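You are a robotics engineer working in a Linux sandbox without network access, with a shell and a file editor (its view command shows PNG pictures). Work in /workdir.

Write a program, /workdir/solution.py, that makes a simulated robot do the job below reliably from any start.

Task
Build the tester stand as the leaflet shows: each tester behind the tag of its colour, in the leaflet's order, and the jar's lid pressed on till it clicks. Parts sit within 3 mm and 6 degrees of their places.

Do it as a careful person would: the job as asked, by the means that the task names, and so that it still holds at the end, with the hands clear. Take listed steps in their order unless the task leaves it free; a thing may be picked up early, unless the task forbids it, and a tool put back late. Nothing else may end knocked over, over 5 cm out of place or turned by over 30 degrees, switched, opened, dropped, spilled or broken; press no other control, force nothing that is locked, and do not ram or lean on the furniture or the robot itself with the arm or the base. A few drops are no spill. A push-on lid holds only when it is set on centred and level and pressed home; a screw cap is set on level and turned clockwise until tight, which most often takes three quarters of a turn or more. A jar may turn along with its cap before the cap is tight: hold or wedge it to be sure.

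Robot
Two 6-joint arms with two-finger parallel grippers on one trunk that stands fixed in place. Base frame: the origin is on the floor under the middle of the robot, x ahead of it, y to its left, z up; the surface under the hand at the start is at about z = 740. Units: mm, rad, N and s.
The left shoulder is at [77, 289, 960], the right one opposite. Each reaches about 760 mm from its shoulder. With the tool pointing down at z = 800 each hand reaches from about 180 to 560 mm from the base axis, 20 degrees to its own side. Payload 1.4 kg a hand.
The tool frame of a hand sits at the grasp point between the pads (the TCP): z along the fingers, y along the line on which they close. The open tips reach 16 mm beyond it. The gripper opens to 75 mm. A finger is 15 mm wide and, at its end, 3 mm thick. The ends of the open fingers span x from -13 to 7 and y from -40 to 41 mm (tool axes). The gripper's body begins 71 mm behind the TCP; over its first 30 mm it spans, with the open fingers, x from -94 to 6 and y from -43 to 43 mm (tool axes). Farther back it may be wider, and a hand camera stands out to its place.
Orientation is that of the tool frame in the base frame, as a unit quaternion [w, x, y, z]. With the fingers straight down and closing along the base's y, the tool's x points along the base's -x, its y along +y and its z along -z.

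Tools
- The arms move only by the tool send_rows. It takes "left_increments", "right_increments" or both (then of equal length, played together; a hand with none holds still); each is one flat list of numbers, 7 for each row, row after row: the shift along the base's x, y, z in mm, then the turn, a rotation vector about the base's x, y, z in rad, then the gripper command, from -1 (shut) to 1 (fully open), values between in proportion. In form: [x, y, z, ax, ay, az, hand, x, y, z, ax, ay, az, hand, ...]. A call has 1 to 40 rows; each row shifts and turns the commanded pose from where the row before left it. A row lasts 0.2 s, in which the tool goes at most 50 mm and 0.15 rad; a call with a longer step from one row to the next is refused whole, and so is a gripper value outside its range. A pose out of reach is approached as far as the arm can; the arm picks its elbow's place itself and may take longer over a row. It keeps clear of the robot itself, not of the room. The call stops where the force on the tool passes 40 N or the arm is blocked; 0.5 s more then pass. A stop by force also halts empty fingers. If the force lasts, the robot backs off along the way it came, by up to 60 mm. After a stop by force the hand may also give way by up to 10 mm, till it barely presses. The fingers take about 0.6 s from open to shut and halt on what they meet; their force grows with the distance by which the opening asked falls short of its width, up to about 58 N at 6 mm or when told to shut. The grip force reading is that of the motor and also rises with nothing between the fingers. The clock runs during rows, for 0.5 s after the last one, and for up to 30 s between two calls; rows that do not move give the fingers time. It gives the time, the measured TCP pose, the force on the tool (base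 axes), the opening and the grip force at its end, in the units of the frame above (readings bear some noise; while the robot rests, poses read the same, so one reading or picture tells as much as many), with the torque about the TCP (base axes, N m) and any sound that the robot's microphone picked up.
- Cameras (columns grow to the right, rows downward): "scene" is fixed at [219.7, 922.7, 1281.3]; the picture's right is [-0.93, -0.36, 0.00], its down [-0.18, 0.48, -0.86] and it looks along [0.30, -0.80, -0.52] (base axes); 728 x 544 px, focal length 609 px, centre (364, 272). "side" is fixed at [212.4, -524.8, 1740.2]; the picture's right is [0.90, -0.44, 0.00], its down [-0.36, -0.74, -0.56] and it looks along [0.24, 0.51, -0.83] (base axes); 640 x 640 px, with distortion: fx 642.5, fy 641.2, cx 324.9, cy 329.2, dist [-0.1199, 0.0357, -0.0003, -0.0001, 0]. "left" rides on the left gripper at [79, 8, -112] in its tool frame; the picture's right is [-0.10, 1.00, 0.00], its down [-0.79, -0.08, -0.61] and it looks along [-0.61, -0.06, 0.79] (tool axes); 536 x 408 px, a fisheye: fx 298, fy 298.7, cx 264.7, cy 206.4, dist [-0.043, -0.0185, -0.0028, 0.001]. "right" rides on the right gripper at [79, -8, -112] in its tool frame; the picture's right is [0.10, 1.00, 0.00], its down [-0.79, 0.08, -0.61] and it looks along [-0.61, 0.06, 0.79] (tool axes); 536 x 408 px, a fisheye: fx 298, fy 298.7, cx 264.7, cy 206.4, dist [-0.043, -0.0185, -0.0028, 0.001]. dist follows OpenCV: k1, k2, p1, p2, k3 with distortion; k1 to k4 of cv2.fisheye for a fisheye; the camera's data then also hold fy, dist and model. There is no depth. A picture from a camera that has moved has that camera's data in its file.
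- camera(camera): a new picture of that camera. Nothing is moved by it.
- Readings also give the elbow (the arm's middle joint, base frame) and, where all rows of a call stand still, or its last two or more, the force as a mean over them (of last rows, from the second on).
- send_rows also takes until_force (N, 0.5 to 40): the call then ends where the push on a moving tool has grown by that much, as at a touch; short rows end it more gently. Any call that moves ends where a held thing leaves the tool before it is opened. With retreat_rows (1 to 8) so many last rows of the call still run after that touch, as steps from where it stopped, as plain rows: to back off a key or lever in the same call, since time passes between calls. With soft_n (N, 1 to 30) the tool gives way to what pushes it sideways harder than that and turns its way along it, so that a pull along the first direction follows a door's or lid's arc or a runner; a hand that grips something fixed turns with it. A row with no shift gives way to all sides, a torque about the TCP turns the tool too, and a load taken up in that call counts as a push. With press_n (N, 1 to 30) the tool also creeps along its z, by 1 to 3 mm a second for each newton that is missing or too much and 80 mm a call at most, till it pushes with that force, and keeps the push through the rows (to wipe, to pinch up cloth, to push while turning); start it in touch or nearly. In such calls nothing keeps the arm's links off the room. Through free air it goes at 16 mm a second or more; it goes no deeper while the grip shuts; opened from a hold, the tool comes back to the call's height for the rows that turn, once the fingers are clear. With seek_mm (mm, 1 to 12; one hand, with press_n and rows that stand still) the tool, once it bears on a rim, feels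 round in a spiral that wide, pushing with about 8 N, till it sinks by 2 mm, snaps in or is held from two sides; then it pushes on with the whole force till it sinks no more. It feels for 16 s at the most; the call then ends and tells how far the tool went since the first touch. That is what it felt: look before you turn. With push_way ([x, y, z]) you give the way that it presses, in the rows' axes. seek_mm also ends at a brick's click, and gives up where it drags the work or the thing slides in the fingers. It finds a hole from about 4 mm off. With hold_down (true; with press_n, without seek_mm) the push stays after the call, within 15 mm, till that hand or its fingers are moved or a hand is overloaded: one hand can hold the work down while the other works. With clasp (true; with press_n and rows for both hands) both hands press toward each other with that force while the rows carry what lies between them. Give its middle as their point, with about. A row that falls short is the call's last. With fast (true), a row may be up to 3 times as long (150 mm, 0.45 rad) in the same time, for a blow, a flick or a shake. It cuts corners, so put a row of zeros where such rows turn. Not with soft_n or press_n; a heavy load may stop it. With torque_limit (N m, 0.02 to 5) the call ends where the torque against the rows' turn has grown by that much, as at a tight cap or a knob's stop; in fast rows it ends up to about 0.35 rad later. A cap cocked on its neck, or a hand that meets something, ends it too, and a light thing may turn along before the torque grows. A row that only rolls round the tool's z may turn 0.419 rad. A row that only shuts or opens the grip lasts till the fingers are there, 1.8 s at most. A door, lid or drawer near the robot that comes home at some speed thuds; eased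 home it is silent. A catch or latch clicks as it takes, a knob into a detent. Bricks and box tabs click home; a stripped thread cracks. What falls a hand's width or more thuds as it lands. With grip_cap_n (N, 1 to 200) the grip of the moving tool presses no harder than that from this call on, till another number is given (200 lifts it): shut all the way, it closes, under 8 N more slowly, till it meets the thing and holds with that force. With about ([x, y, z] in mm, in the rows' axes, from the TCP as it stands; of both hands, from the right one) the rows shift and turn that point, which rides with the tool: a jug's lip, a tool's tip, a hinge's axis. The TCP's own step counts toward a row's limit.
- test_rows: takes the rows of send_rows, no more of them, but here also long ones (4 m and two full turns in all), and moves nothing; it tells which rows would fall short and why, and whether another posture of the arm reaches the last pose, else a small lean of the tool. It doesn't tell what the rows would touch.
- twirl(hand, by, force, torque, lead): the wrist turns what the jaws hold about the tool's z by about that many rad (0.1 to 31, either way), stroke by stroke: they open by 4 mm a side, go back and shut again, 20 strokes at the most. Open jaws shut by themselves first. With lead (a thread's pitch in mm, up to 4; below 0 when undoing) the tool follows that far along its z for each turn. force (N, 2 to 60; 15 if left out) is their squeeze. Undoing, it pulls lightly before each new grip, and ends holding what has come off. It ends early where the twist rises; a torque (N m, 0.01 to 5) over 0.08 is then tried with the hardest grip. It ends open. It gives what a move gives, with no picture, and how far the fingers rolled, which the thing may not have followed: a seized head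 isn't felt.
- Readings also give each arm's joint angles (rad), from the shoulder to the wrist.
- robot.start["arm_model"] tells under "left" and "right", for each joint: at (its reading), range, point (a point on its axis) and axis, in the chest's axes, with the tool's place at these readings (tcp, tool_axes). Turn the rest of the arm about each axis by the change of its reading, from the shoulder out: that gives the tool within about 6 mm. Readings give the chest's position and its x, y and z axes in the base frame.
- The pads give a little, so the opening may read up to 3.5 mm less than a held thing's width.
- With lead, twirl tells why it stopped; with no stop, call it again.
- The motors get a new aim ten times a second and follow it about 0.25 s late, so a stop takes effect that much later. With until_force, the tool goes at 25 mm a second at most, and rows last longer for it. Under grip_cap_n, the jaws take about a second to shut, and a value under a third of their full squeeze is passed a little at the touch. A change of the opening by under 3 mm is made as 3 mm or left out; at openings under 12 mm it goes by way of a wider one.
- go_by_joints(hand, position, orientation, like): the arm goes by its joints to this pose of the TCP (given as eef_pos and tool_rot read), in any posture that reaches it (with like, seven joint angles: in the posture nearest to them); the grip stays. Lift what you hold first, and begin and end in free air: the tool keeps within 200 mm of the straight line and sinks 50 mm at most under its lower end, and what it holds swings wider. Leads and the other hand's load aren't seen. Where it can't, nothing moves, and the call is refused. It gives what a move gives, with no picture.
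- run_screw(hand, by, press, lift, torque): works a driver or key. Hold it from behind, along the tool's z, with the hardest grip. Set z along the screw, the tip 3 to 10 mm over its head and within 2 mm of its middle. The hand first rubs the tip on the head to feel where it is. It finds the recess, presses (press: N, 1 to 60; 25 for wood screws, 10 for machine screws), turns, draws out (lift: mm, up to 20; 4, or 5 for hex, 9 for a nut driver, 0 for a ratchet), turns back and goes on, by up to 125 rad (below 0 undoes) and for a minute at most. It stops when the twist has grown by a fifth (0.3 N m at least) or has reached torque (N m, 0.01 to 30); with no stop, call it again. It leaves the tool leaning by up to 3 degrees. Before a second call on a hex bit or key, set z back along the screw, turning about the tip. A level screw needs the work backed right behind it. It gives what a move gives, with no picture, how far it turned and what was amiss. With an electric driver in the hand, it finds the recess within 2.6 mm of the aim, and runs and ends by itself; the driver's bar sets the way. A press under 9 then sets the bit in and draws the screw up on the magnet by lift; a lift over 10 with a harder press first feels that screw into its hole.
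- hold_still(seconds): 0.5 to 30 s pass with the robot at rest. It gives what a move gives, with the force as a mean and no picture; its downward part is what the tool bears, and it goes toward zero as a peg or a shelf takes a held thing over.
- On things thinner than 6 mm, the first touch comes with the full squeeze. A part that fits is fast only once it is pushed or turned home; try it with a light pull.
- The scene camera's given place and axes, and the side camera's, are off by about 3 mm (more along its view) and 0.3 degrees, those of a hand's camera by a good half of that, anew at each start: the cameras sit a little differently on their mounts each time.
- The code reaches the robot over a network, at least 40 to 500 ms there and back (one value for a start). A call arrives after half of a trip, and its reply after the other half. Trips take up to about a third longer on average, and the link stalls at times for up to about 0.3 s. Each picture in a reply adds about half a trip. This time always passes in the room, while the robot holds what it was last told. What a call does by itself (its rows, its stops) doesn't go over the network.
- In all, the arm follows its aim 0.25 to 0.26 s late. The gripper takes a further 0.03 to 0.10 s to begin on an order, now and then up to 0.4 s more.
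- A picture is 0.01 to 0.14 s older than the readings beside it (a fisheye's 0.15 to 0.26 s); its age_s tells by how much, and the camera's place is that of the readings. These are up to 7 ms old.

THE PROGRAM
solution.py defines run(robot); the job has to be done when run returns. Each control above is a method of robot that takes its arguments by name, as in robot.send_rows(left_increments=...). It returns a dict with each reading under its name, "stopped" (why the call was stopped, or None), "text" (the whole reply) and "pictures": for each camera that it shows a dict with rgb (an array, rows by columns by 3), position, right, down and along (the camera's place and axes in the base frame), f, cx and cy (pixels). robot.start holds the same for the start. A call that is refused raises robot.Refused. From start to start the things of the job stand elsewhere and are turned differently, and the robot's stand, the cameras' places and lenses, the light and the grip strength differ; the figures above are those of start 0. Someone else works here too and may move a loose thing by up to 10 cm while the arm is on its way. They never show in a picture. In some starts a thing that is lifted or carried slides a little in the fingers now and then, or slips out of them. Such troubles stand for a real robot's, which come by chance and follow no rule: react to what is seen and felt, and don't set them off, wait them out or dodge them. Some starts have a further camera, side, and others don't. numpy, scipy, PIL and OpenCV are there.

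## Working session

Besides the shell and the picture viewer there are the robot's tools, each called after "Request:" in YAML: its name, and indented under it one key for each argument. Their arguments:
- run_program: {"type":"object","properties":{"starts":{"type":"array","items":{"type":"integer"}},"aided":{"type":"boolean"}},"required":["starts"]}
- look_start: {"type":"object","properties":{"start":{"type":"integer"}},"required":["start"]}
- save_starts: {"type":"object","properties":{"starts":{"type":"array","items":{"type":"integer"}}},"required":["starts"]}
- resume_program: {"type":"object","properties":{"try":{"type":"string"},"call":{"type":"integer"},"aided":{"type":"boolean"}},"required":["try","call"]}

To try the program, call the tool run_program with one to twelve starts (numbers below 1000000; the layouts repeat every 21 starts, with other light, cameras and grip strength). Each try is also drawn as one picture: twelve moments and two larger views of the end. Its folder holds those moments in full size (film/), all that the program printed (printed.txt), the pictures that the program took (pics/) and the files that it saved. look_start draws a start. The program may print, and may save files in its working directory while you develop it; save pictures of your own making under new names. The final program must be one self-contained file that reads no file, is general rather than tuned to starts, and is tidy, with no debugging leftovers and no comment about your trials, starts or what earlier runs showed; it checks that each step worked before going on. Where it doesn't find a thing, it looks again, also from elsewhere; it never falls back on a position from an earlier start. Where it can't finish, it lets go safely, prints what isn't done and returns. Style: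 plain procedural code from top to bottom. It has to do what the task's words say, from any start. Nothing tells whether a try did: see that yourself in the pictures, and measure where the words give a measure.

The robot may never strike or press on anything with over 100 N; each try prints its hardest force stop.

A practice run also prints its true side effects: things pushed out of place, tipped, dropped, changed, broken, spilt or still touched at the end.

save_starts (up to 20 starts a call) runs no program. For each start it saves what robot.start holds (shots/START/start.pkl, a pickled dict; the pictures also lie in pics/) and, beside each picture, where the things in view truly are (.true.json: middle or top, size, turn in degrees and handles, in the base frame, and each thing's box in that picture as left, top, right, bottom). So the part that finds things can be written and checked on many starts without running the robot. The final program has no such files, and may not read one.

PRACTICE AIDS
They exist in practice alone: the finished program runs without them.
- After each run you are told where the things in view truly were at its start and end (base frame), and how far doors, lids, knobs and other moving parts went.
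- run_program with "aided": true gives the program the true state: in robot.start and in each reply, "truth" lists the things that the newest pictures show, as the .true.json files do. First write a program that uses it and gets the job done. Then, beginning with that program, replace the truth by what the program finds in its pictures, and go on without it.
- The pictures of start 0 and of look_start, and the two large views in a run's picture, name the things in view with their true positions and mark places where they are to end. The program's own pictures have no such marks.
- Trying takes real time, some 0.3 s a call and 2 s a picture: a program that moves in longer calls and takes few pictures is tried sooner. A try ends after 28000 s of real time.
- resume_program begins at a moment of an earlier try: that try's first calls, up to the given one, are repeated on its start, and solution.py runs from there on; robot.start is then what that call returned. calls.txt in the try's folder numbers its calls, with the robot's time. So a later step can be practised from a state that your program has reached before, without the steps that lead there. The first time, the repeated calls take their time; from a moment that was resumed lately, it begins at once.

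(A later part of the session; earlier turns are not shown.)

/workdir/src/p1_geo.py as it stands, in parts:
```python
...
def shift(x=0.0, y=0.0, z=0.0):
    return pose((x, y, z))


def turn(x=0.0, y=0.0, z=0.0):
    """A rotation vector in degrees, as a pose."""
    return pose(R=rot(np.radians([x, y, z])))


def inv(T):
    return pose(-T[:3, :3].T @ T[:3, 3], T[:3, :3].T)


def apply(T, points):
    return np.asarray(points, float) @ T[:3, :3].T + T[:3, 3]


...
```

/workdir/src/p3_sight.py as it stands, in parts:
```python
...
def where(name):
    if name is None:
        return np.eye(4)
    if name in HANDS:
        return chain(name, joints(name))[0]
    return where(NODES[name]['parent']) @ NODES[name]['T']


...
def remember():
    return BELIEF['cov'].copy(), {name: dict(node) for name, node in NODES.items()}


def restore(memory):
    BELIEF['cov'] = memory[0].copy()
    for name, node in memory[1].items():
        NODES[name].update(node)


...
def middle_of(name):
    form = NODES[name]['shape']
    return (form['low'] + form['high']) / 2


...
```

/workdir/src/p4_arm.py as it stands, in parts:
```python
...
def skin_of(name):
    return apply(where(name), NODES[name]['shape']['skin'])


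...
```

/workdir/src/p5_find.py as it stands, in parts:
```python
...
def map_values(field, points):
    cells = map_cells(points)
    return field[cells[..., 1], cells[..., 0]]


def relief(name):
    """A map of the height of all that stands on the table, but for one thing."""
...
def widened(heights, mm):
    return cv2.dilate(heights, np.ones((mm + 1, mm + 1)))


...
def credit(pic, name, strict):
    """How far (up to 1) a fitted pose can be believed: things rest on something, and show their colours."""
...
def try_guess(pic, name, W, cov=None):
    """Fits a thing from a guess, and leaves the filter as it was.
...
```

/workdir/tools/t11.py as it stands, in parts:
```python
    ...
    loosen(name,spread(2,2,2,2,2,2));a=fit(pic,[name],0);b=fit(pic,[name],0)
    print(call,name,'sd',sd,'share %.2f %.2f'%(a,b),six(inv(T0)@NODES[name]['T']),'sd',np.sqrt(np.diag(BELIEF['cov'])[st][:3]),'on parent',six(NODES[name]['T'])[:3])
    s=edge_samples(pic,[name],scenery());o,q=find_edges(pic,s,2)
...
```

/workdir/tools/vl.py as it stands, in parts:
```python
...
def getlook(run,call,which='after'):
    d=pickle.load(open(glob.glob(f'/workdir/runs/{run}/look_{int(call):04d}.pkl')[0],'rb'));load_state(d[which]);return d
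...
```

```bash
cd /workdir && cat src/p5_find.py; sed -n 169,322p src/p4_arm.py
```

```text
# ---------------------------------------------------------- finding things

STOCK = {
    'left tray': {'side 1': (-55, 45, 90), 'side 2': (-55, 88, 90), 'board': (0, 0, 0)},
    'right tray': {
        'tester purple': (-70, 0, 0), 'tester red': (0, 0, 0), 'tester green': (70, 0, 0),
        'tester orange': (-70, 60, 0), 'tester yellow': (0, 60, 0), 'tester blue': (70, 60, 0),
        'tag red': (-70, -114, 0), 'tag green': (0, -114, 0), 'tag orange': (70, -114, 0),
        'tag yellow': (-70, -154, 0), 'tag purple': (0, -154, 0), 'tag blue': (70, -154, 0)}}
SOCKET_FLOOR, TRAY_FLOOR = 8.0, 6.0
ROUND, PLATES = ('tester', 'cup', 'jar', 'lid'), ('side', 'board', 'tag')
LEANS = dict(step=[35, -35, 90, -90, 150, 180], tester=[25, 55, 75, 90, 110], cup=[90], jar=[90], lid=[25, 50, 80])
WAISTS = dict(tag=15, cup=25, jar=22, lid=6.6)


def kind_of(name):
    return name.split()[0]


def declare_things():
    """Makes a node for each thing; none of them is found yet."""
    for name in ('right tray', 'left tray', 'plinth', 'jar', 'lid', 'cup', 'step 1', 'step 2'):
        put(name, None, shift(z=TABLE), on_surface(1, 1))
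        NODES[name].update(lost=True, seen=False)
    for tray, parts in STOCK.items():
        for name, (x, y, yaw) in parts.items():
            put(name, tray, shift(x, y, SOCKET_FLOOR) @ turn(z=yaw), spread(0.4, 0.4, 0.2, 0.3, 0.3, 0.3), True)


def map_cells(points):
    """The columns and rows of points on a map of the table with 2 mm to a cell."""
    return np.clip((points[..., :2] + (0, 560)) / 2, 0, (499, 639)).astype(np.int32)


def map_values(field, points):
    cells = map_cells(points)
    return field[cells[..., 1], cells[..., 0]]


def relief(name):
    """A map of the height of all that stands on the table, but for one thing."""
    heights = np.full((640, 500), TABLE, np.float32)
    solids = [apply(W, skin(solid)) for form, W in on_table(name) for solid in form['solids']]
    for points in sorted(solids, key=lambda points: points[:, 2].max()):
        cv2.fillConvexPoly(heights, cv2.convexHull(map_cells(points)), points[:, 2].max())
    return heights


def widened(heights, mm):
    return cv2.dilate(heights, np.ones((mm + 1, mm + 1)))


def resting(name, posture, spots, heights):
    """Shifts that bring a thing in some posture to rest on the heights at these spots."""
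    points = apply(posture, NODES[name]['shape']['skin'])
    return np.c_[spots, (map_values(heights, spots[:, None] + points[:, :2]) - points[:, 2]).max(1)]


def steady(name, posture, spots, props):
    """Whether a thing in some posture, at these spots, is borne on all sides of its middle."""
    points, ways = apply(posture, NODES[name]['shape']['skin']), np.radians(np.arange(0, 360, 45))
    touching = spots[:, None, 2] + points[:, 2] - map_values(props, spots[:, None] + points) < 3
    return (touching @ (points[:, :2] @ [np.cos(ways), np.sin(ways)] > -5)).all(1)


def note_fallen(name):
    """Marks a thing as lost, a little over the highest thing that it may have come down on."""
    hang(name, None)
    heights, points = widened(relief(name), 60), skin_of(name)
    fall = max(0, (points[:, 2] - map_values(heights, points)).min() - 30)
    NODES[name].update(lost=True, T=shift(z=-fall) @ where(name))


def over(name, points, margin=0.0):
    """Which points of the table lie under a thing."""
    local, form = apply(inv(where(name)), np.c_[points, np.full(len(points), TABLE)]), NODES[name]['shape']
    return ((local > form['low'] - margin) & (local < form['high'] + margin))[:, :2].all(1)


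def may_have_fallen(name):
    return NODES[name]['seen'] and name not in ('plinth', *STOCK)


def floor_under(points, name):
    """What a thing would be on at these points: a tray, the plinth, the table (None), or 'taken'."""
    floors, fallen = np.where(points[:, 0] < LEAFLET, None, 'taken'), may_have_fallen(name)
    for thing in [thing for thing in things() if name not in lineage(thing) and lineage(thing)[-1] not in HANDS]:
        if thing in STOCK or (thing == 'plinth' and fallen):
            floors[over(thing, points) & (floors != 'taken')] = 'taken' if name in ('plinth', *STOCK) else thing
        elif not fallen or kind_of(thing) == kind_of(name):
            floors[over(thing, points, 0 if fallen else 10)] = 'taken'
    return floors


def alone(name, floor):
    """The scenery with nothing but a thing on its floor."""
    return {key: (NODES[key]['shape'], where(key)) for key in family(name) + [floor] * (floor in things())}


def breadth(name):
    """Turns the x axis into the one that a part topples about, and y into the way in which it falls."""
    return turn(z=0 if kind_of(name) in ('board', 'tag', 'step') else 90)


def postures(name):
    """The ways in which a thing may rest, about its middle. Those that look alike stay as they were."""
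    kind, leans = kind_of(name), [0]
    if may_have_fallen(name):
        leans += [20, 45, 70, 90, -20, -45, -70, -90] if kind in PLATES else LEANS[kind]
    yaws = np.arange(-180, 180, 5 if NODES[name]['shape']['high'][0] > 100 else 10)
    if name in STOCK or kind in ('board', 'tag'):
        yaws = np.arange(-120, -59, 5) if name in STOCK else yaw_of(where(name)) + yaws[abs(yaws) < 90]
    return [turn(z=yaw) @ breadth(name) @ turn(x=lean) @ inv(breadth(name)) @ shift(z=-middle_of(name)[2])
            for lean in leans for yaw in (yaws if lean or kind not in ROUND else [0])]


def tint_of(pic):
    """By how much (log) the colours of a picture differ from the paints."""
    C, pixels = where(pic['node']), RNG.random((800, 2)) * pic['rgb'].shape[1::-1]
    depth, colour, _ = cast(scenery().values(), C[:3, 3], sight_line(pic, pixels) @ C[:3, :3].T)
    known = in_picture(pic, pixels) & (depth > 150) & (colour != PAINT['wall']).any(1)
    change = log_colour(colours_at(pic, 1.5, pixels)) - log_colour(colour)
    return np.median(np.vstack([change[known], np.zeros(3)]), 0)


def likeness(pic, pixels, colours, tint):
    """How much (up to 1) pixels are like some colours, in light or in shade."""
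    change = log_colour(colours_at(pic, 1.5, pixels)) - log_colour(colours) - tint
    shade = change.mean(-1, keepdims=True)
    return np.exp(-norm(shade / 0.7) ** 2 - norm((change - shade) / 0.35) ** 2)


def unexplained(pic, tint):
    """A map of how little (up to 1) the pixels of a picture are like the known things."""
    C, (rows, columns) = where(pic['node']), pic['rgb'].shape[:2]
    pixels = np.dstack(np.meshgrid(np.arange(1.0, columns, 3), np.arange(1.0, rows, 3)))
    colour = cast(scenery().values(), C[:3, 3], sight_line(pic, pixels.reshape(-1, 2)) @ C[:3, :3].T)[1]
    return cv2.resize(1 - 0.75 * likeness(pic, pixels, colour.reshape(*pixels.shape[:2], 3), tint), (columns, rows))


def paint_scores(pic, name, moves, tint, mask):
    """How well the colours of a thing's faces fit (up to 1) when it is shifted by each of the moves."""
    C, form, W = where(pic['node']), NODES[name]['shape'], where(name)
    rays = unit(apply(W, RNG.uniform(form['low'], form['high'], (40, 3))) - C[:3, 3])
    depth, colour, item = cast([(form, W)], C[:3, 3], rays)
    pixels = project(pic, ((depth[:, None] * rays)[item == 0] + moves[:, None]) @ C[:3, :3])
    column, row = np.clip(pixels.astype(int), 0, np.subtract(mask.shape[::-1], 1)).transpose(2, 0, 1)
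    return (likeness(pic, pixels, colour[item == 0], tint) * mask[row, column]).sum(1) / max(1, (item == 0).sum())


def guesses(pic, name, centre, reach, heights):
    """Likely poses of a thing within a box, best first, by a coarse match of its edges and colours."""
    form, C, tint = NODES[name]['shape'], where(pic['node']), tint_of(pic)
    step, mask = np.clip(norm(form['high'] - form['low']) / 28, 3.5, 9), unexplained(pic, tint)
    grid = np.meshgrid(*(np.arange(c - r, c + r + 1, step) for c, r in zip(centre, reach)))
    grid = np.stack(grid, -1).reshape(-1, 2)
    floors, rays = floor_under(grid, name), np.c_[grid, map_values(heights, grid) + 15] - C[:3, 3]
    shown = in_picture(pic, project(pic, rays @ C[:3, :3]), -30) & (unit(rays) @ C[:3, 2] > 0.4) & (floors != 'taken')
    if kind_of(name) in (*ROUND, 'tag'):
        shown &= cast(scenery().values(), C[:3, 3], unit(rays))[0] > norm(rays) - 20
    tiles = (grid - grid[0]) // (0.4 * np.median(norm(rays))) @ [1, 100] + 0.5 * floors.astype(bool)
    memory, found, ways, props = remember(), [], postures(name), widened(heights, 10)
    for tile, posture in itertools.product(np.unique(tiles[shown]), ways):
        mine = shown & (tiles == tile)
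        spots = resting(name, posture, grid[mine], heights)
        middle = spots[norm(spots - spots.mean(0)).argmin()]
        NODES[name].update(parent=None, T=pose(middle) @ posture, lost=False)
        s = edge_samples(dict(pic, wide=True), family(name), alone(name, floors[mine][0]), 4.0)
        if len(s['item']) >= 8:
            s = subset(s, np.argsort(-s['sure'] * RNG.random(len(s['sure'])))[:90])
            points = (apply(inv(C), s['point']) + ((spots - middle) @ C[:3, :3])[:, None]).astype(np.float32)
            pixels = project(pic, points)
            blur = float(np.clip(round(0.7 * step * pic['f'] / norm(middle - C[:3, 3])), 1.5, 7))
            score = edge_scores(pic, s, pixels, blur) * in_picture(pic, pixels).mean(1)
            top = np.argsort(-score)[:100 if may_have_fallen(name) else 12]
            if may_have_fallen(name):
                lofty = np.clip((spots[top, 2] - TABLE - 25) / 150, 0, 0.25)
                score[top] *= (1 - lofty) * min(1, s['sure'].sum() / 25) ** 0.5
                score[top] *= 0.3 + paint_scores(pic, name, spots[top] - middle, tint, mask)
                score[top] *= 0.65 + 0.35 * steady(name, posture, spots[top], props)
            found += [(score[k], pose(spots[k]) @ posture) for k in top if score[k] > 0.25]
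    restore(memory)
    best = []
    for _, W in sorted(found, key=lambda guess: -guess[0])[:2000]:
        if len(best) < 6 + len(ways) / 40 and all(max(np.divide(apart(W, V), (3 * step, 20))) > 1 for V in best):
            best.append(W)
    return best


def credit(pic, name, strict):
    """How far (up to 1) a fitted pose can be believed: things rest on something, and show their colours."""
    W, points, heights, middle = where(name), skin_of(name), relief(name), apply(where(name), middle_of(name))
    height = (points[:, 2] - map_values(heights, points)).min()
    if points[:, 2].min() < TABLE - 8 or height > 12 or (strict and colour_lead(pic, name, shift(z=-1000) @ W) > 0.15):
        return 0.0
    spot = middle - max(0, height) * UP
    return 1.0 if not strict or steady(name, pose(-middle) @ W, spot[None], widened(heights, 6))[0] else 0.85


def try_guess(pic, name, W, cov=None):
    """Fits a thing from a guess, and leaves the filter as it was.

    The outcome tells how well it fits, how sure the find is, the pose with its spread, and the filter's state.
    """
    memory, outcome, fallen = remember(), dict(share=0.0, sure=0.0), may_have_fallen(name)
    doubt = spread(6, 6, 6, 8, 8, 6) if fallen else on_surface(6, 4)
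    for _ in range(2 if cov is None else 1):
        restore(memory)
        floor = holder_of(name) or floor_under(apply(W, [middle_of(name)])[:, :2], name)[0]
        if floor == 'taken':
            return outcome
        put(name, floor, inv(where(floor)) @ W, in_own_frame(name, W, doubt) if cov is None else cov + np.eye(6) * 1e-4)
        NODES[name].update(lost=False, seen=True)
        share, W = fit(pic, family(name), 0.3), where(name)
        if share < 0.3:
            break
    share *= 1 if floor in HANDS else credit(pic, name, fallen and share > 0.6)
    shown = len(edge_samples(pic, family(name), scenery())['item'])
    whole = len(edge_samples(dict(pic, wide=True), family(name), alone(name, floor))['item'])
    states = NODES[name]['states']
    needed = max(0.65 * whole, 50 if cov is None or not fallen else 28)
    outcome.update(share=share, sure=share * min(1, shown / needed), edges=shown,
                   pose=W, cov=BELIEF['cov'][states, states], state=remember())
    restore(memory)
    log('   guess', name, apply(W, middle_of(name)).round(), np.degrees(np.arccos(0.999999 * W[2, 2])).round(), yaw_of(W).round(), round(share, 2), shown, whole)
    return outcome


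def colour_lead(pic, name, W):
    """By how much the colours of a picture fit better with a thing at the pose W, where the two poses differ."""
    C, form, poses = where(pic['node']), NODES[name]['shape'], (W, where(name))
    rays = unit(np.vstack([apply(V, RNG.uniform(form['low'], form['high'], (1500, 3))) for V in poses]) - C[:3, 3])
    new, old = (cast({**scenery(), name: (form, V)}.values(), C[:3, 3], rays)[1] for V in poses)
    pixels, tint = project(pic, rays @ C[:3, :3]), tint_of(pic)
    telling = (norm(new - old) > 10) & in_picture(pic, pixels)
    return (likeness(pic, pixels, new, tint) - likeness(pic, pixels, old, tint)) @ telling / (telling.sum() + 100)


def reversal(name):
    return shift(z=2 * WAISTS[kind_of(name)]) @ turn(x=180)


def lid_reversed(pic):
    """Whether the lid shows the other face than thought. The hollow one is known by its far wall, in shade."""
    V = inv(where(pic['node'])) @ where('lid') @ shift(z=WAISTS['lid'])
    x, y, z = unit(inv(V)[:3, 3])
    angles, radii = np.meshgrid(np.arctan2(-y, -x) + np.linspace(-0.8, 0.8, 11), np.arange(0, 20, 0.5))
    face = np.dstack([radii * np.cos(angles), radii * np.sin(angles), 0 * radii + WAISTS['lid'] * np.sign(z)])
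    light = np.median(np.log(colours_at(pic, 0.5, project(pic, apply(V, face))).mean(-1) + 3), axis=1)
    shade = np.median(light[:16]) - light[20:].min()
    return (z > 0.3 and shade > 0.6) or (z < -0.5 and shade < 0.2)


def turn_if_reversed(pic, name):
    """Some things look nearly the same when turned round, or when they lie end for end; this keeps the better way."""
    kind, node = kind_of(name), NODES[name]
    if kind in WAISTS and (name == 'lid' or where(name)[2, 2] < 0.7) and not holder_of(name):
        if lid_reversed(pic) if name == 'lid' else colour_lead(pic, name, where(name) @ reversal(name)) > 0.25:
            put(name, node['parent'], node['T'] @ reversal(name), spread(2, 2, 2, 2, 2, 2))
            return True
    elif kind in ('plinth', 'step') and (inv(where(name)) @ where(pic['node']))[2, 3] > 50:
        ahead, reverse = (try_guess(pic, name, where(name) @ turn(z=yaw)) for yaw in (0, 180))
        if reverse['sure'] > max(ahead['sure'], 0.6):
            restore(reverse['state'])
            return True
    return False


def merit_of(outcome):
    return outcome['share'] * outcome['edges'] ** 0.15


def accept(pic, name, outcomes):
    """Keeps the best find that is sure enough. Less is asked of glass and brass, whose edges show poorly."""
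    bar = 0.66 if kind_of(name) == 'tester' else 0.7 if name == 'cup' and may_have_fallen(name) else 0.78
    sound = [outcome for outcome in outcomes if outcome['sure'] > bar]
    if sound:
        restore(max(sound, key=merit_of)['state'])
        turn_if_reversed(pic, name)


def hunting_grounds(name):
    """The middle and the half size of the parts of the table where a thing is looked for, in turn."""
    x, y, *reach = {'right tray': (590, -220, 100, 170), 'left tray': (560, 420, 100, 170),
                    'plinth': (500, 100, 130, 180)}.get(name, (420, 380, 190, 200))
    if name not in ('plinth', *STOCK) and kind_of(name) != 'step':
        tray = 'left tray' if name == 'cup' or name in STOCK['left tray'] else 'right tray'
        (x, y), reach = where(tray)[:2, 3], (170, 150)
    grounds = [(*where(name)[:2, 3], 140, 140)] * NODES[name]['seen'] + [(x, y, *reach)]
    grounds += [(480, band, 280, 220) for band in sorted((-320, 80, 480), key=lambda band: abs(band - y))]
    return np.reshape(grounds, (-1, 2, 2))


def look_at(points, stay, slant):
    camera = min(HANDS, key=lambda hand: norm(points.mean(0) - ARM[hand]['base']) + 1000 * bool(held(hand)))
    watch(camera, points, stay=stay, slant=slant)
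    return look(camera)


def search(pic, name, centre, reach, checked):
    """Searches a picture for a lost thing. A doubtful find, or one that may have fallen, needs a second look."""
    heights, outcomes = cv2.erode(relief(name), np.ones((5, 5))), []
    if name in ('plinth', *STOCK):
        heights[:] = TABLE
    for W in [where(name)] * NODES[name]['seen'] + guesses(pic, name, centre, reach, heights):
        outcomes.append(try_guess(pic, name, W))
        if outcomes[-1]['sure'] > 0.88 and not may_have_fallen(name):
            break
    if not may_have_fallen(name):
        accept(pic, name, outcomes)
    hints = sorted((outcome for outcome in outcomes if outcome['share'] > 0.64), key=lambda hint: -merit_of(hint))
    for points in [apply(hint['pose'], NODES[name]['shape']['skin']) for hint in hints[:2]]:
        if NODES[name]['lost'] and sum(norm(points.mean(0) - earlier) < 15 for earlier in checked) < 2:
            checked.append(points.mean(0))
            pic = look_at(points, -1, 0.8)
            accept(pic, name, [try_guess(pic, name, hint['pose'], hint['cov']) for hint in hints])


def find(name):
    """Looks for a lost thing with the fixed cameras, and with a hand's from several places."""
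    for hand in HANDS:
        room = gap(arm_balls(hand, joints(hand)), unknown())
        if room < 15:
            glide(hand, shift(z=25 - room) @ where(hand))
    views, checked = [(0, 0), *ROBOT['fixed'], (-0.6, -0.4), (0.3, 0.6), (0.3, -0.6)], []
    if kind_of(name) not in ROUND and not may_have_fallen(name):
        views.sort(key=lambda view: view not in ROBOT['fixed'])
    for (centre, reach), view in itertools.product(hunting_grounds(name), views):
        if view in ROBOT['fixed']:
            pic = look(view)
        else:
            square = list(itertools.product((-90, 0, 90), (-90, 0, 90), [TABLE + 15]))
            pic = look_at(np.r_[centre + view * reach, 0] + square, -1 if any(view) else 0.03, 1.2)
        search(pic, name, centre, reach, checked)
        if not NODES[name]['lost']:
            return


def find_lost(*needed):
    """Finds these things and what they stand on, where they are lost."""
    for name in [link for name in needed for link in lineage(name)[::-1]]:
        if NODES[name]['lost']:
            find(name)
        if NODES[name]['lost']:
            raise Trouble(f'the {name} cannot be found')


def expect(camera, name, leeway=10):
    """Looks at a thing and returns whether it shows. If it has gone by more than leeway (mm), the plan is void."""
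    before, pic, root = NODES[name]['T'], look(camera, name, SHIFTS), lineage(name)[-1]
    if turn_if_reversed(pic, name):
        raise Trouble(f'the {name} lies the other way round')
    if UNSEEN < pic['share'][name] < 0.5:
        NODES[root if root in pic['astray'] else name]['lost'] = root not in HANDS
        raise Trouble(f'the {name} is not where it was')
    if apart(before, NODES[name]['T'])[0] > leeway:
        raise Trouble(f'the {name} has shifted')
    return pic['share'][name] > UNSEEN
    end, before = aims[int(short[1])], aims[int(short[1]) - 1]
    missed = float(short[2]) + 3 * np.degrees(float(short[3]))
    return blend(end, before, min(1, missed / (np.dot(apart(end, before), (1, 3)) + 1e-6)))


def send(hand, commands, grips=None, **options):
    """Plays joint commands, one to a row. Returns whether all of them ran."""
    arm, rows, aims = ARM[hand], [], [ARM[hand]['command']]
    low, high = arm['range'] + [[0.02], [-0.02]]
    low[2] = least_elbow(hand, 5)
    for q, fingers in zip(commands, grips or itertools.repeat(arm['grip'])):
        A, B = aims[-1], inv(mount_error(hand)) @ chain(hand, np.clip(q, low, high))[0]
        step = np.r_[B[:3, 3] - A[:3, 3], rotvec(B[:3, :3] @ A[:3, :3].T)]
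        count = 1 + int(max(norm(step[:3]) / 49, norm(step[3:]) / 0.148))
        rows += [[*(step / count).tolist(), float(fingers)]] * count
        aims += [blend(A, B, (k + 1) / count) for k in range(count)]
    arm['aim'] = commands[-1]
    for first in range(0, len(rows), 40):
        reply = ROBOT['link'].send_rows(**{hand + '_increments': sum(rows[first:first + 40], [])}, **options)
        take_readings(reply)
        arm['command'] = arm['pose'] if reply['stopped'] else last_aim(reply, aims[first:first + 41])
        arm['grip'] = rows[first:first + 40][-1][-1]
        check_hold(hand)
        if reply['stopped'] or 'short' in reply['text']:
            return False
    return True


def spring(hand, q, force, point=None):
    """The command's offset that makes the tool push with a force at a point."""
    return jacobian(hand, q, point)[1][:3].T @ force / STIFFNESS


def bearing_load(hand, q):
    name = held(hand)
    if not name:
        return 0.0
    middle = apply(chain(hand, q)[0] @ NODES[name]['T'], middle_of(name))
    return spring(hand, q, WEIGHT.get(name.split()[0], 0.0) * UP, middle)


def drive(hand, path, offsets=None):
    """Follows true joint angles. In free air (no offsets) it learns the joints' lag."""
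    arm, commands = ARM[hand], []
    way, mark = np.zeros(6), joints(hand)
    for k, q in enumerate(path):
        moves = abs(q - mark) > 0.0012
        way, mark = np.where(moves, np.sign(q - mark), way), np.where(moves, q, mark)
        commands.append(q - NODES[hand]['T'] + arm['sag'] + arm['lag'] * way + bearing_load(hand, q)
                        + (0 if offsets is None else offsets[k]))
    done = send(hand, commands)
    if done and offsets is None:
        short = np.clip(path[-1] - joints(hand), -0.02, 0.02) * abs(way)
        arm['sag'] = np.clip(arm['sag'] + 0.3 * short, -0.03, 0.03)
        arm['lag'] = np.clip(arm['lag'] + 0.06 * short * way, 0.002, 0.03)
    return done


def eased(count):
    return (1 - np.cos(np.pi * np.arange(1, count + 1) / count)) / 2


def joint_path(hand, poses):
    path = [joints(hand)]
    for T in poses:
        path.append(solve(hand, T, path[-1])[0])
    return path[1:]


def glide(hand, goal, step=12.0):
    """Moves the tool along a straight line."""
    start = where(hand)
    mm, degrees = apart(start, goal)
    count = 1 + int(max(mm / step, degrees / 4))
    return drive(hand, joint_path(hand, [blend(start, goal, f) for f in eased(count)]))


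def settle(hand, goal, within=1.0, tries=3):
    """Closes in on a goal and returns whether it came near. A hand that is held up learns nothing."""
    arm, goal = ARM[hand], nearest(hand, goal)
    learned = dict(sag=arm['sag'], lag=arm['lag'])
    for _ in range(tries):
        mm, degrees = apart(where(hand), goal)
        if mm < within and degrees < 0.7 * within:
            break
        glide(hand, goal)
    near = apart(where(hand), goal)[0] < within + 4.5
    if not near:
        arm.update(learned)
    return near


def joint_leg(hand, a, b, speed=1.0):
    ends = [chain(hand, a + f * (b - a))[0] for f in (0, 0.5, 1)]
    mm, degrees = np.add(apart(*ends[:2]), apart(*ends[1:]))
    return [a + f * (b - a) for f in eased(2 + int(max(mm / 28, degrees / 5) / speed))]


def raised(hand, q, height, draw):
    """The posture q lifted to a height, and drawn in by draw or as far as that needs."""
    T = chain(hand, q)[0]
    inward = unit((ARM[hand]['base'] - T[:3, 3]) * [1, 1, 0])
    for back in draw + np.array([0, 20, 50, 100]):
        lifted, miss = solve(hand, pose(max(0, height - T[2, 3]) * UP + back * inward) @ T, q)
        if miss < 1 and slack(hand, lifted) > 0:
            break
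    return lifted


def route(hand, goal):
    """The best way to a pose over whatever is between, and the room (mm) that it has to spare."""
    start, (end, miss) = joints(hand), solve(hand, goal)
    if miss > 45:
        return -100.0, []
    ends = np.array([where(hand)[:3, 3], goal[:3, 3]])
    routes = []
    for rise, draw in itertools.product((0, 40, 80, 130, 180, 240, 300), (0, 120, -80)):
        stops = [start, *(raised(hand, q, ends[:, 2].min() + rise, draw) for q in (start, end)), end]
        legs = [(a, b) for a, b in zip(stops, stops[1:]) if abs(a - b).max() > 0.003] or [(start, end)]
        path = [start] + [q for a, b in legs for q in joint_leg(hand, a, b)]
        room, at = room_along(hand, path), np.array([chain(hand, q)[0][:3, 3] for q in path])
        needed = np.minimum(28, (room[[0, -1]] - 4 + 0.15 * norm(at[:, None] - ends)).min(1))
        routes.append(((room - needed).min(), path[1:]))
        if routes[-1][0] >= 0:
            break
    return max(routes, key=lambda option: option[0])


def park(hand):
    goal = shift(330, 420 if hand == 'left' else -420, 1000) @ pointing(0, 0)
    if apart(where(hand), goal)[0] > 60:
        travel(hand, goal, False)


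def travel(hand, goal, right_of_way=True):
    (spare, path), right_of_way = route(hand, goal), right_of_way and not held(other(hand))
    if spare < -12 and right_of_way:
        park(other(hand))
        spare, path = route(hand, goal)
    log('tight route', hand, round(spare, 1)) if spare < 0 else 0
    if spare < -16:
        raise Trouble(f'the {hand} hand has no free way')
    if not drive(hand, path) and apart(where(hand), goal)[0] > 40:
        if right_of_way:
            park(other(hand))
        raise Trouble(f'the {hand} hand was stopped on its way')


def set_fingers(hand, opening, **options):
    """Takes the strain off the arm, then moves the fingers."""
    arm = ARM[hand]
    rest = arm['read'] + arm['sag']
    fingers = min(1.0, opening / 37.5 - 1)
    send(hand, [rest] * 3, [arm['grip'], fingers, fingers], **options)
```

```bash
cd /workdir && cat tools/t81.py tools/pv.py; for s in 50 51 56 57; do echo == $s; grep -n "TROUBLE\|FORCED\|DROP\|Stopped\|Trying" runs/067_start$s/printed.txt | cut -c1-140 | tail -8; ls runs/067_start$s/pics | grep png | tail -42 | tr '\n' ' '; echo; done
```

```text
# t81 RUN name call... : replay a search on recorded pictures
exec(open('/workdir/tools/vl.py').read().split("if __name__")[0])
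run,name=sys.argv[1],sys.argv[2].replace('_',' ');ims=[]
for c in sys.argv[3:]:
    d=getlook(run,c);pic=dict(d['pic']);t=time.time()
    centre,reach=hunting_grounds(name)[0]
    if os.environ.get('AT'):centre=np.array(eval(os.environ['AT']))
    H=cv2.erode(relief(name),np.ones((5,5)))
    o=[try_guess(pic,name,W) for W in guesses(pic,name,centre,reach,H)];o=sorted([x for x in o if 'pose' in x],key=lambda x:-merit_of(x))
    print(c,pic['node'],'%.0fs'%(time.time()-t),*['\n  %s tilt %.0f sh %.2f sure %.2f n%d'%(apply(x['pose'],middle_of(name)).round(),np.degrees(np.arccos(.99999*x['pose'][2,2])),x['share'],x['sure'],x['edges']) for x in o[:3]])
    if o:restore(o[0]['state']);ims.append(crop(pic,name,names=[name]))
if ims:cv2.imwrite('/workdir/viz/v.png',np.hstack(ims))
# pv.py RUN:call ... : montage of recorded pictures
exec(open('/workdir/tools/vl.py').read().split("if __name__")[0])
ims=[]
for a in sys.argv[1:]:
    r,c=a.split(':');p=getlook(r,c)['pic'];i=cv2.resize(p['rgb'][...,::-1],(500,380));i=np.ascontiguousarray(i[::-1,::-1] if p.get('model')=='fisheye' else i)
    cv2.putText(i,r[-2:]+':'+c,(4,16),0,.55,(0,0,255),2);ims.append(i)
ims+=[ims[0]*0]*(-len(ims)%3)
cv2.imwrite('/workdir/viz/v.png',np.vstack([np.hstack(ims[k:k+3]) for k in range(0,len(ims),3)]))
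== 50
1:Trying again, as DROPPED side 1.
2:Trying again, as the side 1 is not where it was.
3:Trying again, as DROPPED step 1.
4:Trying again, as the left hand was stopped on its way.
5:Trying again, as DROPPED step 2.
6:Stopped, as the step 2 cannot be found. Not done: step 2, board, tag red, tag orange, tag yellow, tag green, tag blue, tag purple, tester 
448_left.png 449_scene.png 450_side.png 452_left.png 454_left.png 456_left.png 459_left.png 461_left.png 463_left.png 464_scene.png 465_side.png 467_left.png 469_left.png 471_left.png 474_left.png 476_left.png 478_left.png 479_scene.png 480_side.png 482_left.png 484_left.png 486_left.png 489_left.png 491_left.png 493_left.png 494_scene.png 496_left.png 498_right.png 499_side.png 501_right.png 504_left.png 506_left.png 508_left.png 510_left.png 512_left.png 514_right.png 516_right.png 517_scene.png 518_side.png 520_right.png 522_right.png 525_right.png 
== 51
1:Trying again, as the fingers missed the plinth.
2:Trying again, as DROPPED side 1.
3:Trying again, as DROPPED step 1.
4:Trying again, as the left hand was stopped on its way.
5:Trying again, as DROPPED step 2.
6:Stopped, as the step 2 cannot be found. Not done: step 2, board, tag red, tag orange, tag yellow, tag green, tag blue, tag purple, tester 
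296_left.png 297_left.png 300_left.png 302_left.png 305_left.png 306_scene.png 308_left.png 309_side.png 312_left.png 314_left.png 317_left.png 319_left.png 320_left.png 321_left.png 322_scene.png 323_side.png 326_left.png 328_left.png 330_left.png 332_left.png 335_left.png 337_left.png 339_left.png 340_scene.png 341_side.png 344_right.png 345_right.png 347_left.png 350_left.png 352_right.png 353_right.png 354_left.png 355_left.png 357_right.png 358_scene.png 359_side.png 361_right.png 364_right.png 366_right.png 367_right.png 369_right.png 371_right.png 
== 56
1:Trying again, as the fingers missed the plinth.
2:Trying again, as DROPPED side 2.
3:Trying again, as DROPPED step 1.
4:Trying again, as the left hand was stopped on its way.
5:Trying again, as DROPPED step 2.
6:Trying again, as the step 2 lies out of reach.
7:Stopped, as the step 2 cannot be found. Not done: step 2, board, tag red, tag orange, tag yellow, tag green, tag blue, tag purple, tester 
441_left.png 443_left.png 446_left.png 448_left.png 450_left.png 452_left.png 454_left.png 456_left.png 457_scene.png 458_side.png 460_left.png 463_left.png 465_left.png 467_left.png 470_left.png 471_scene.png 472_side.png 474_left.png 477_left.png 479_left.png 481_left.png 482_scene.png 484_right.png 486_right.png 487_side.png 489_left.png 491_left.png 494_right.png 496_left.png 498_left.png 500_left.png 502_right.png 504_right.png 507_right.png 509_right.png 510_right.png 511_scene.png 512_side.png 514_right.png 516_right.png 519_right.png 521_right.png 
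== 57
1:Trying again, as DROPPED step 1.
2:Stopped, as the step 1 cannot be found. Not done: step 1, step 2, board, tag red, tag orange, tag yellow, tag green, tag blue, tag purple,
142_left.png 143_scene.png 146_left.png 148_left.png 149_side.png 152_left.png 155_left.png 158_left.png 161_left.png 162_scene.png 163_side.png 167_left.png 168_left.png 171_left.png 174_left.png 177_left.png 178_scene.png 179_side.png 182_left.png 184_left.png 186_left.png 189_left.png 191_left.png 193_left.png 194_scene.png 195_side.png 198_left.png 200_left.png 202_right.png 204_left.png 207_left.png 209_left.png 211_right.png 213_right.png 214_scene.png 215_side.png 218_right.png 220_right.png 222_right.png 225_right.png 227_right.png 229_right.png 
```

```bash
cd /workdir && grep -n "DROPPED step" -B2 -A12 runs/067_start57/log.txt 2>/dev/null | cut -c1-150 | head -40; cat lg.sh; ls runs/067_start57 | head; for s in 50 51 56 57; do echo == $s; ./lg.sh 067_start$s "guess|watch|fit|look|tight" 2>/dev/null | grep -n "DROPPED step" | cut -c1-150; done
```

```text
124-[111 389s] KEY heard thud
125-[111 389s] == checkpoint step 1 dropped call 111
126:[111 389s] TROUBLE DROPPED step 1
127-[113 392s] watch left -0.14 [ 300.28  177.93 1038.82   36.15  161.3    -4.76] 2
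128-[116 396s] look left {'plinth': 0.67, 'left tray': 0.9, 'right tray': 0.9} 0.7s
129-[116 542s]    guess step 1 [404. 137. 948.] 3.0 -56.0 0.0 382 388
130-[116 543s]    guess step 1 [277.  88. 765.] 170.0 -31.0 0.88 140 212
131-[116 544s]    guess step 1 [312.  65. 766.] 162.0 -33.0 0.58 182 194
132-[116 545s]    guess step 1 [277.  88. 766.] 170.0 148.0 0.9 139 211
133-[116 546s]    guess step 1 [312.  65. 767.] 161.0 147.0 0.63 183 195
134-[116 547s]    guess step 1 [277.  85. 761.] 11.0 -31.0 0.55 231 316
135-[116 549s]    guess step 1 [315.  63. 769.] 21.0 -34.0 0.47 278 284
136-[116 550s]    guess step 1 [327.  57. 770.] 162.0 -35.0 0.53 132 146
137-[116 551s]    guess step 1 [315.  66. 775.] 156.0 145.0 0.52 181 187
138-[116 552s]    guess step 1 [336.  50. 765.] 167.0 -31.0 0.52 189 192
#!/bin/sh
# lg.sh RUN[_startN] PATTERN-to-drop [from-call]
grep -hEv "KEYS|${2:-checkpoint}" runs/$1/log.txt | sed -E "s/  +/ /g; s/\[ /[/g; s/ \]/]/g; s/array//; s/[{}']//g; s/ [0-9.]+s$//; s/^\[([0-9]+) [0-9]+s\]/\1/; s/([0-9]\.[0-9])[0-9]+/\1/g" | awk -v f=${3:-0} '$1>=f' | cut -c1-150
calls.txt
ck_dragged.pkl
ck_found.pkl
ck_side_1.pkl
ck_side_1_aim.pkl
ck_side_2.pkl
ck_side_2_aim.pkl
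ck_step_1_dropped.pkl
ck_step_1_refound.pkl
film
== 50
100:327 TROUBLE DROPPED step 1
130:395 TROUBLE DROPPED step 2
== 51
66:189 TROUBLE DROPPED step 1
95:248 TROUBLE DROPPED step 2
== 56
103:300 TROUBLE DROPPED step 1
132:359 TROUBLE DROPPED step 2
== 57
48:111 TROUBLE DROPPED step 1
```

```bash
cd /workdir && ./lg.sh 067_start57 "checkpoint" 116 | awk '$1<=135' | grep -v "guess.* 0\.[0-5] " | cut -c1-110 | head -30; echo; ./lg.sh 067_start51 "checkpoint" 248 | awk '$1<=275' | grep -v "guess.* 0\.[0-5] "| cut -c1-110 | head -30; ls runs/067_start57/pics | grep png | awk -F_ '$1>111' | head -5;  ls runs/067_start51/pics | grep png | awk -F_ '$1>248' | head -5; ls runs/067_start50/pics | grep png | awk -F_ '$1>395' | head -4; ls runs/067_start56/pics | grep png | awk -F_ '$1>359' | head -4; grep -n "step" src/p2_model.py
```

```text
116 look left plinth: 0.6, left tray: 0.9, right tray: 0.9
116 guess step 1 [277. 88. 765.] 170.0 -31.0 0.8 140 212
116 guess step 1 [277. 88. 766.] 170.0 148.0 0.9 139 211
116 guess step 1 [312. 65. 767.] 161.0 147.0 0.6 183 195
116 guess step 1 [276. 90. 769.] 171.0 148.0 0.7 140 214
116 guess step 1 [276. 91. 773.] 173.0 -33.0 0.7 139 215
116 watch left 0.3 [222.0 184.9 1045.9 88.8 141.3 -11.6] 2
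118 look left plinth: 0.7, right tray: 0.8, left tray: 0.6
118 guess step 1 [276. 87. 763.] 168.0 150.0 0.7 197 197
118 guess step 1 [276. 87. 762.] 168.0 -30.0 0.7 197 197
118 guess step 1 [276. 88. 765.] 168.0 149.0 0.6 198 198
118 guess step 1 [275. 90. 769.] 170.0 -31.0 0.6 202 202
118 watch left 0.2 [222.3 184.9 1045.1 88.7 141.3 -11.6] 4
120 look left plinth: 0.7, right tray: 0.9, left tray: 0.6
120 guess step 1 [276. 87. 763.] 168.0 150.0 0.6 198 198
120 guess step 1 [276. 87. 763.] 168.0 -30.0 0.7 201 201
120 guess step 1 [276. 88. 765.] 168.0 149.0 0.6 200 200
121 look scene left tray: 0.9, plinth: 0.8, right tray: 0.8
121 guess step 1 [300. 117. 777.] 36.0 -52.0 0.8 91 91
121 guess step 1 [300. 117. 777.] 36.0 128.0 0.7 90 90
121 guess step 1 [305. 104. 772.] 144.0 129.0 0.7 90 90
121 guess step 1 [331. 84. 772.] 144.0 133.0 0.6 137 137
121 guess step 1 [321. 101. 777.] 35.0 -41.0 0.7 109 109
121 guess step 1 [317. 98. 773.] 36.0 132.0 0.6 89 89
121 guess step 1 [300. 124. 781.] 144.0 135.0 0.7 110 110
121 guess step 1 [363. 62. 772.] 144.0 133.0 0.6 122 127
121 watch left -0.5 [289.4 103.1 1005.1 34.6 -176.6 0.] 1
123 look left plinth: 0.6, right tray: 0.7, left tray: 0.9
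123 watch left -0.4 [301.0 186.5 994.3 127.5 111.4 -16.7] 2
125 look left plinth: 0.7, right tray: 0.8

248 KEY heard thud
248 TROUBLE DROPPED step 2
249 watch left -0.1 [228.6 200.9 1039.2 40.2 160.4 -5.3] 2
252 look left plinth: 0.7, left tray: 0.8, right tray: 0.9
252 guess step 2 [261. 139. 761.] 9.0 -86.0 0.6 312 319
253 look scene left tray: 0.9, plinth: 0.8, right tray: 0.9
253 guess step 2 [262. 128. 756.] 171.0 94.0 0.7 139 139
253 guess step 2 [265. 137. 757.] 172.0 97.0 0.6 152 152
253 guess step 2 [260. 141. 762.] 8.0 -85.0 0.8 243 243
253 guess step 2 [252. 137. 752.] 177.0 -90.0 0.6 149 149
253 watch left -0.4 [251.3 130.1 990.8 33.4 -176.8 0.] 4
255 look left plinth: 0.7, right tray: 0.7, left tray: 0.9
255 guess step 2 [260. 140. 761.] 8.0 -85.0 0.7 372 372
255 watch left -1.6 [254.4 116.8 978.4 30.7 -177.3 0.] 4
257 look left plinth: 0.7, right tray: 0.7, left tray: 0.9
257 guess step 2 [260. 139. 761.] 8.0 -85.0 0.7 384 384
258 look side plinth: 0.7, left tray: 0.8, right tray: 0.9
258 guess step 2 [260. 138. 759.] 8.0 -85.0 0.7 201 201
258 guess step 2 [264. 140. 762.] 173.0 92.0 0.6 159 159
258 guess step 2 [263. 145. 767.] 173.0 93.0 0.6 160 160
258 guess step 2 [259. 143. 765.] 8.0 -85.0 0.7 205 205
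258 guess step 2 [264. 139. 761.] 173.0 -88.0 0.6 160 160
258 guess step 2 [261. 132. 754.] 9.0 -85.0 0.7 192 192
258 watch left -0.5 [247.2 134.9 994.5 2.6 -179.9 0.] 4
260 look left plinth: 0.7, right tray: 0.8, left tray: 0.9
260 guess step 2 [260. 139. 762.] 8.0 -85.0 0.7 369 369
260 guess step 2 [260. 139. 762.] 8.0 -85.0 0.7 368 368
260 guess step 2 [260. 139. 762.] 8.0 -85.0 0.7 368 368
260 watch left -2.1 None 0
261 look left plinth: 0.7, right tray: 0.8, left tray: 0.9
112_right.png
113_left.png
116_left.png
119_left.png
124_left.png
249_right.png
251_left.png
252_right.png
253_right.png
263_right.png
399_left.png
402_left.png
407_left.png
413_left.png
361_left.png
365_left.png
371_left.png
372_right.png
102:def step_solids():
149:    'step': step_solids(),
```

```bash
cd /workdir && sed -n 100,112p src/p2_model.py; grep -n "def getlook" -A14 tools/vl.py; python tools/pv.py 067_start57:116 067_start57:118 067_start51:252 067_start51:257 067_start51:260 067_start51:253
```

```text
def step_solids():
    solids = [box(span(108), span(24), (0, 16), 'wood')]
    solids += [patch(span(4.35, x), span(10.3), z, 'hole') for x in (-95, 95) for z in (0, 16)]
    for x in (-58, 0, 58):
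        solids += [disc(x, 7, 16, 12.9, 'hole'), patch(span(18.4, x), span(1.8, -16), 16, 'hole')]
    return solids


def side_solids():
    blocks = [((-60, -10), (0, 42)), ((-10, 40), (0, 76)), ((40, 60), (0, 137)),
              ((40, 47.5), (137, 155)), ((52.5, 60), (137, 155))]
3:def getlook(run,call,which='after'):
4-    d=pickle.load(open(glob.glob(f'/workdir/runs/{run}/look_{int(call):04d}.pkl')[0],'rb'));load_state(d[which]);return d
5-def crop(pic,name,size=int(os.environ.get("S",420)),zoom=None,names=None):
6-    C=where(pic['node']);f=NODES[name]['shape'];px=project(pic,apply(inv(C)@where(name),f['skin']));c=(px.min(0)+px.max(0))/2
7-    w=zoom or max(50,(px.max(0)-px.min(0)).max()*1.5);k=size/w;o=c-w/2
8-    M=np.array([[k,0,-k*o[0]],[0,k,-k*o[1]]]);raw=cv2.warpAffine(pic['rgb'][...,::-1],M,(size,size),flags=cv2.INTER_CUBIC)
9-    raw=(255*(raw/255.)**.8).astype(np.uint8);im=raw.copy()
10-    s=edge_samples(pic,names or things(),scenery(),2);d,q=find_edges(pic,s,2)
11-    for u,dd,qq in zip(s['pixel'],d,q):cv2.circle(im,tuple(np.round((u-o)*k*16).astype(int)),16,(0,255,0) if qq>0 and abs(dd)<1 else (0,0,255),-1,cv2.LINE_AA,4)
12-    if pic.get('model')=='fisheye':raw,im=raw[::-1,::-1],im[::-1,::-1]
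13-    return np.ascontiguousarray(np.vstack([raw,im]))
14-if __name__=='__main__':
15-    ims=[]
16-    for a in sys.argv[2:]:
17-        a=a.split(':');d=getlook(sys.argv[1],a[0]);name=(a[1] if len(a)>1 and a[1] else d['wanted'][0]).replace('_',' ')
```

View /workdir/viz/v.png

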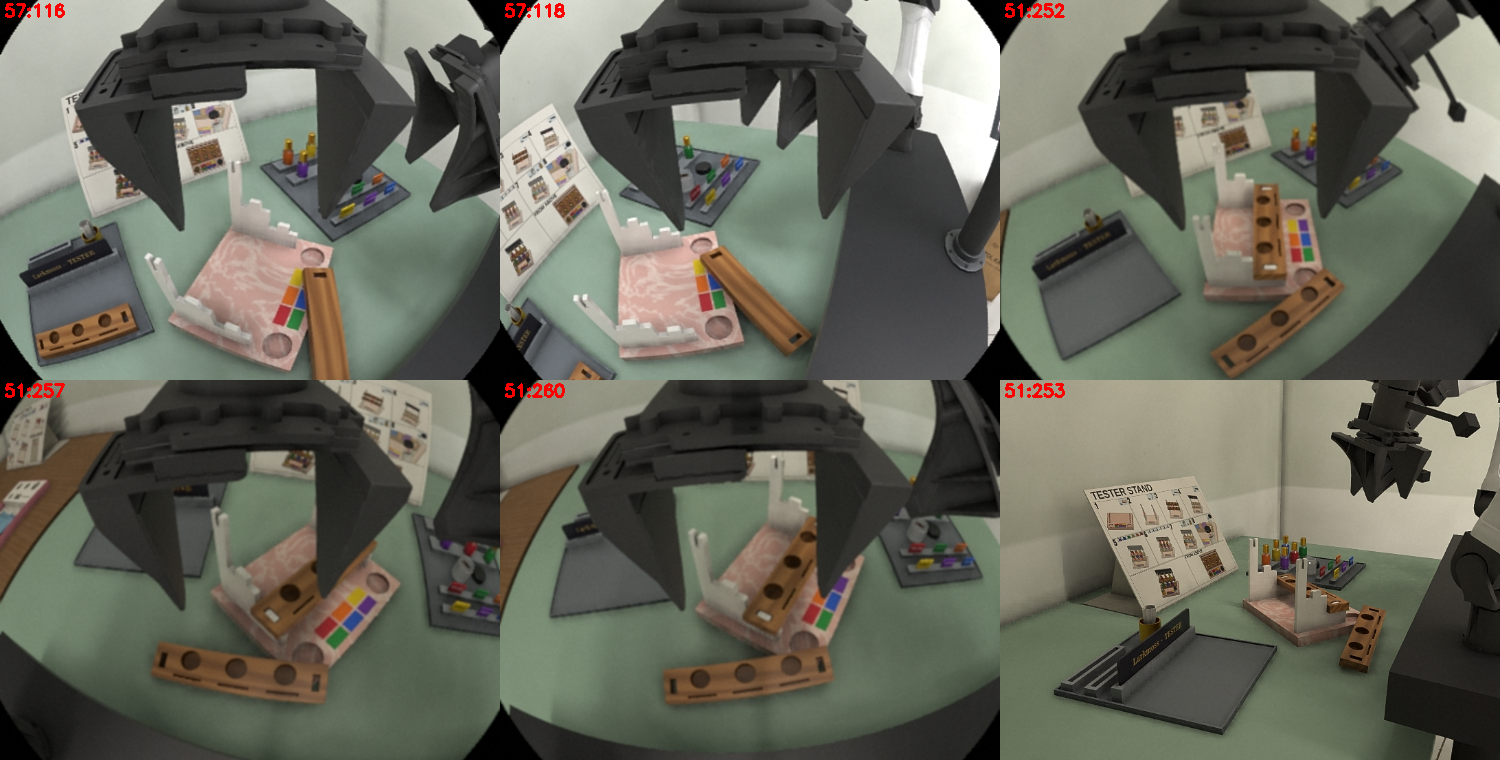

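```bash
cd /workdir && cat > tools/t95.py <<'E'
# t95 RUN name x y z tilt yaw call... : fit from a pose and show the credit terms
exec(open('/workdir/tools/vl.py').read().split("if __name__")[0])
run,name=sys.argv[1],sys.argv[2].replace('_',' ');x,y,z,tilt,yaw=map(float,sys.argv[3:8])
for c in sys.argv[8:]:
    d=getlook(run,c);pic=dict(d['pic'])
    best=None
    for lean in (-9,9):
        W=shift(x,y,z)@turn(z=yaw)@turn(y=lean)@turn(x=tilt)@shift(z=-8)
        o=try_guess(pic,name,W)
        if 'pose' in o and (best is None or o['share']>best['share']):best=o
    m=remember();restore(best['state'])
    W=where(name);pts=skin_of(name);H=relief(name);mid=apply(W,middle_of(name))
    hh=pts[:,2]-map_values(H,pts);hw=pts[:,2]-map_values(widened(H,6),pts)
    loc=apply(inv(W),pts)[:,0]
    print(c,'share %.2f'%best['share'],'credit',credit(pic,name,True),mid.round(),'min h %.1f'%hh.min(),'by thirds',[round(float(hw[(loc>a)&(loc<=a+44)].min()),1) for a in (-110,-66,-22,22,66)])
    restore(m)
E
Q=1 python tools/t95.py 067_start57 step_1 276 88 764 180 -30 116 118 120 & Q=1 python tools/t95.py 067_start51 step_2 260 139 761 0 -85 252 255 257 260; wait; ./lg.sh 067_start50 "checkpoint" 395 | grep guess | grep -v "guess.* 0\.[0-5] " | awk '$1<=425' | cut -c1-80 | head -16;  ./lg.sh 067_start56 "checkpoint" 359 | grep "guess\|TROUB" | grep -v "guess.* 0\.[0-5] " | awk '$1<=385' | cut -c1-80 | head -24
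```

```text
116 share 0.87 credit 1.0 [277.  87. 763.] min h -1.4 by thirds [5.2, 8.2, -1.7, -1.8, -2.6]
118 share 0.82 credit 1.0 [276.  85. 759.] min h -4.0 by thirds [-4.0, 1.2, -4.5, -3.5, -3.2]
120 share 0.81 credit 1.0 [276.  86. 760.] min h -2.4 by thirds [-2.4, 2.5, -3.1, -2.6, -2.7]
252 share 0.75 credit 1.0 [260. 139. 762.] min h -0.0 by thirds [2.8, 7.6, 11.1, -1.2, 0.9]
255 share 0.76 credit 1.0 [260. 139. 762.] min h 1.6 by thirds [1.6, 6.8, 10.8, 0.3, 1.8]
257 share 0.77 credit 1.0 [260. 139. 761.] min h 0.4 by thirds [1.5, 6.3, 9.9, -0.8, 0.2]
260 share 0.76 credit 1.0 [260. 139. 762.] min h 0.6 by thirds [2.4, 7.2, 10.7, -0.6, 0.7]
400 guess step 2 [381. 229. 767.] 176.0 152.0 0.7 105 145
400 guess step 2 [391. 212. 777.] 148.0 158.0 0.7 73 133
400 guess step 2 [390. 205. 783.] 99.0 153.0 0.6 101 139
400 guess step 2 [391. 175. 816.] 169.0 -34.0 0.6 130 143
400 guess step 2 [397. 175. 814.] 171.0 150.0 0.7 136 152
400 guess step 2 [399. 177. 807.] 144.0 154.0 0.7 84 168
400 guess step 2 [403. 159. 823.] 143.0 153.0 0.6 117 170
400 guess step 2 [392. 155. 830.] 103.0 150.0 0.6 138 151
400 guess step 2 [402. 210. 771.] 168.0 -31.0 0.7 57 135
400 guess step 2 [384. 222. 773.] 176.0 -27.0 0.6 105 149
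412 guess step 2 [383. 178. 943.] 1.0 -38.0 -0.0 0 0
414 guess step 2 [383. 228. 768.] 175.0 154.0 0.6 104 143
414 guess step 2 [381. 227. 769.] 174.0 -29.0 0.6 102 144
414 guess step 2 [390. 212. 777.] 154.0 157.0 0.7 74 136
414 guess step 2 [388. 227. 764.] 18.0 -21.0 0.6 106 173
414 guess step 2 [389. 207. 782.] 96.0 145.0 0.6 85 122
359 TROUBLE DROPPED step 2
363 guess step 2 [520. 63. 787.] 94.0 -49.0 0.6 136 173
363 guess step 2 [521. 63. 786.] 94.0 131.0 0.6 136 173
363 guess step 2 [498. 91. 787.] 95.0 -57.0 0.7 140 196
363 guess step 2 [509. 96. 763.] 145.0 -51.0 0.6 93 153
363 guess step 2 [488. 88. 794.] 140.0 128.0 0.6 116 188
363 guess step 2 [530. 64. 770.] 144.0 -54.0 0.6 117 145
363 guess step 2 [479. 117. 782.] 100.0 127.0 0.7 143 186
367 guess step 2 [473. 113. 786.] 121.0 125.0 0.6 119 169
367 guess step 2 [501. 88. 786.] 95.0 -56.0 0.7 168 199
367 guess step 2 [489. 88. 791.] 129.0 127.0 0.6 144 176
367 guess step 2 [511. 96. 759.] 145.0 -52.0 0.6 122 154
369 guess step 2 [412. 185. 778.] 175.0 130.0 0.6 84 122
369 guess step 2 [408. 187. 775.] 6.0 -50.0 0.6 109 169
369 guess step 2 [421. 181. 770.] 172.0 -55.0 0.7 60 106
369 guess step 2 [434. 173. 780.] 89.0 -51.0 0.7 51 88
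369 guess step 2 [403. 202. 764.] 173.0 132.0 0.7 62 123
369 guess step 2 [429. 180. 779.] 91.0 128.0 0.7 50 84
369 guess step 2 [414. 174. 785.] 5.0 -50.0 0.7 129 184
369 guess step 2 [420. 184. 780.] 162.0 -54.0 0.7 79 119
369 guess step 2 [406. 199. 767.] 174.0 -49.0 0.7 64 98
369 guess step 2 [441. 160. 787.] 92.0 129.0 0.7 59 100
369 guess step 2 [401. 208. 760.] 10.0 133.0 0.6 73 178
369 guess step 2 [446. 153. 789.] 91.0 -50.0 0.7 58 105
```

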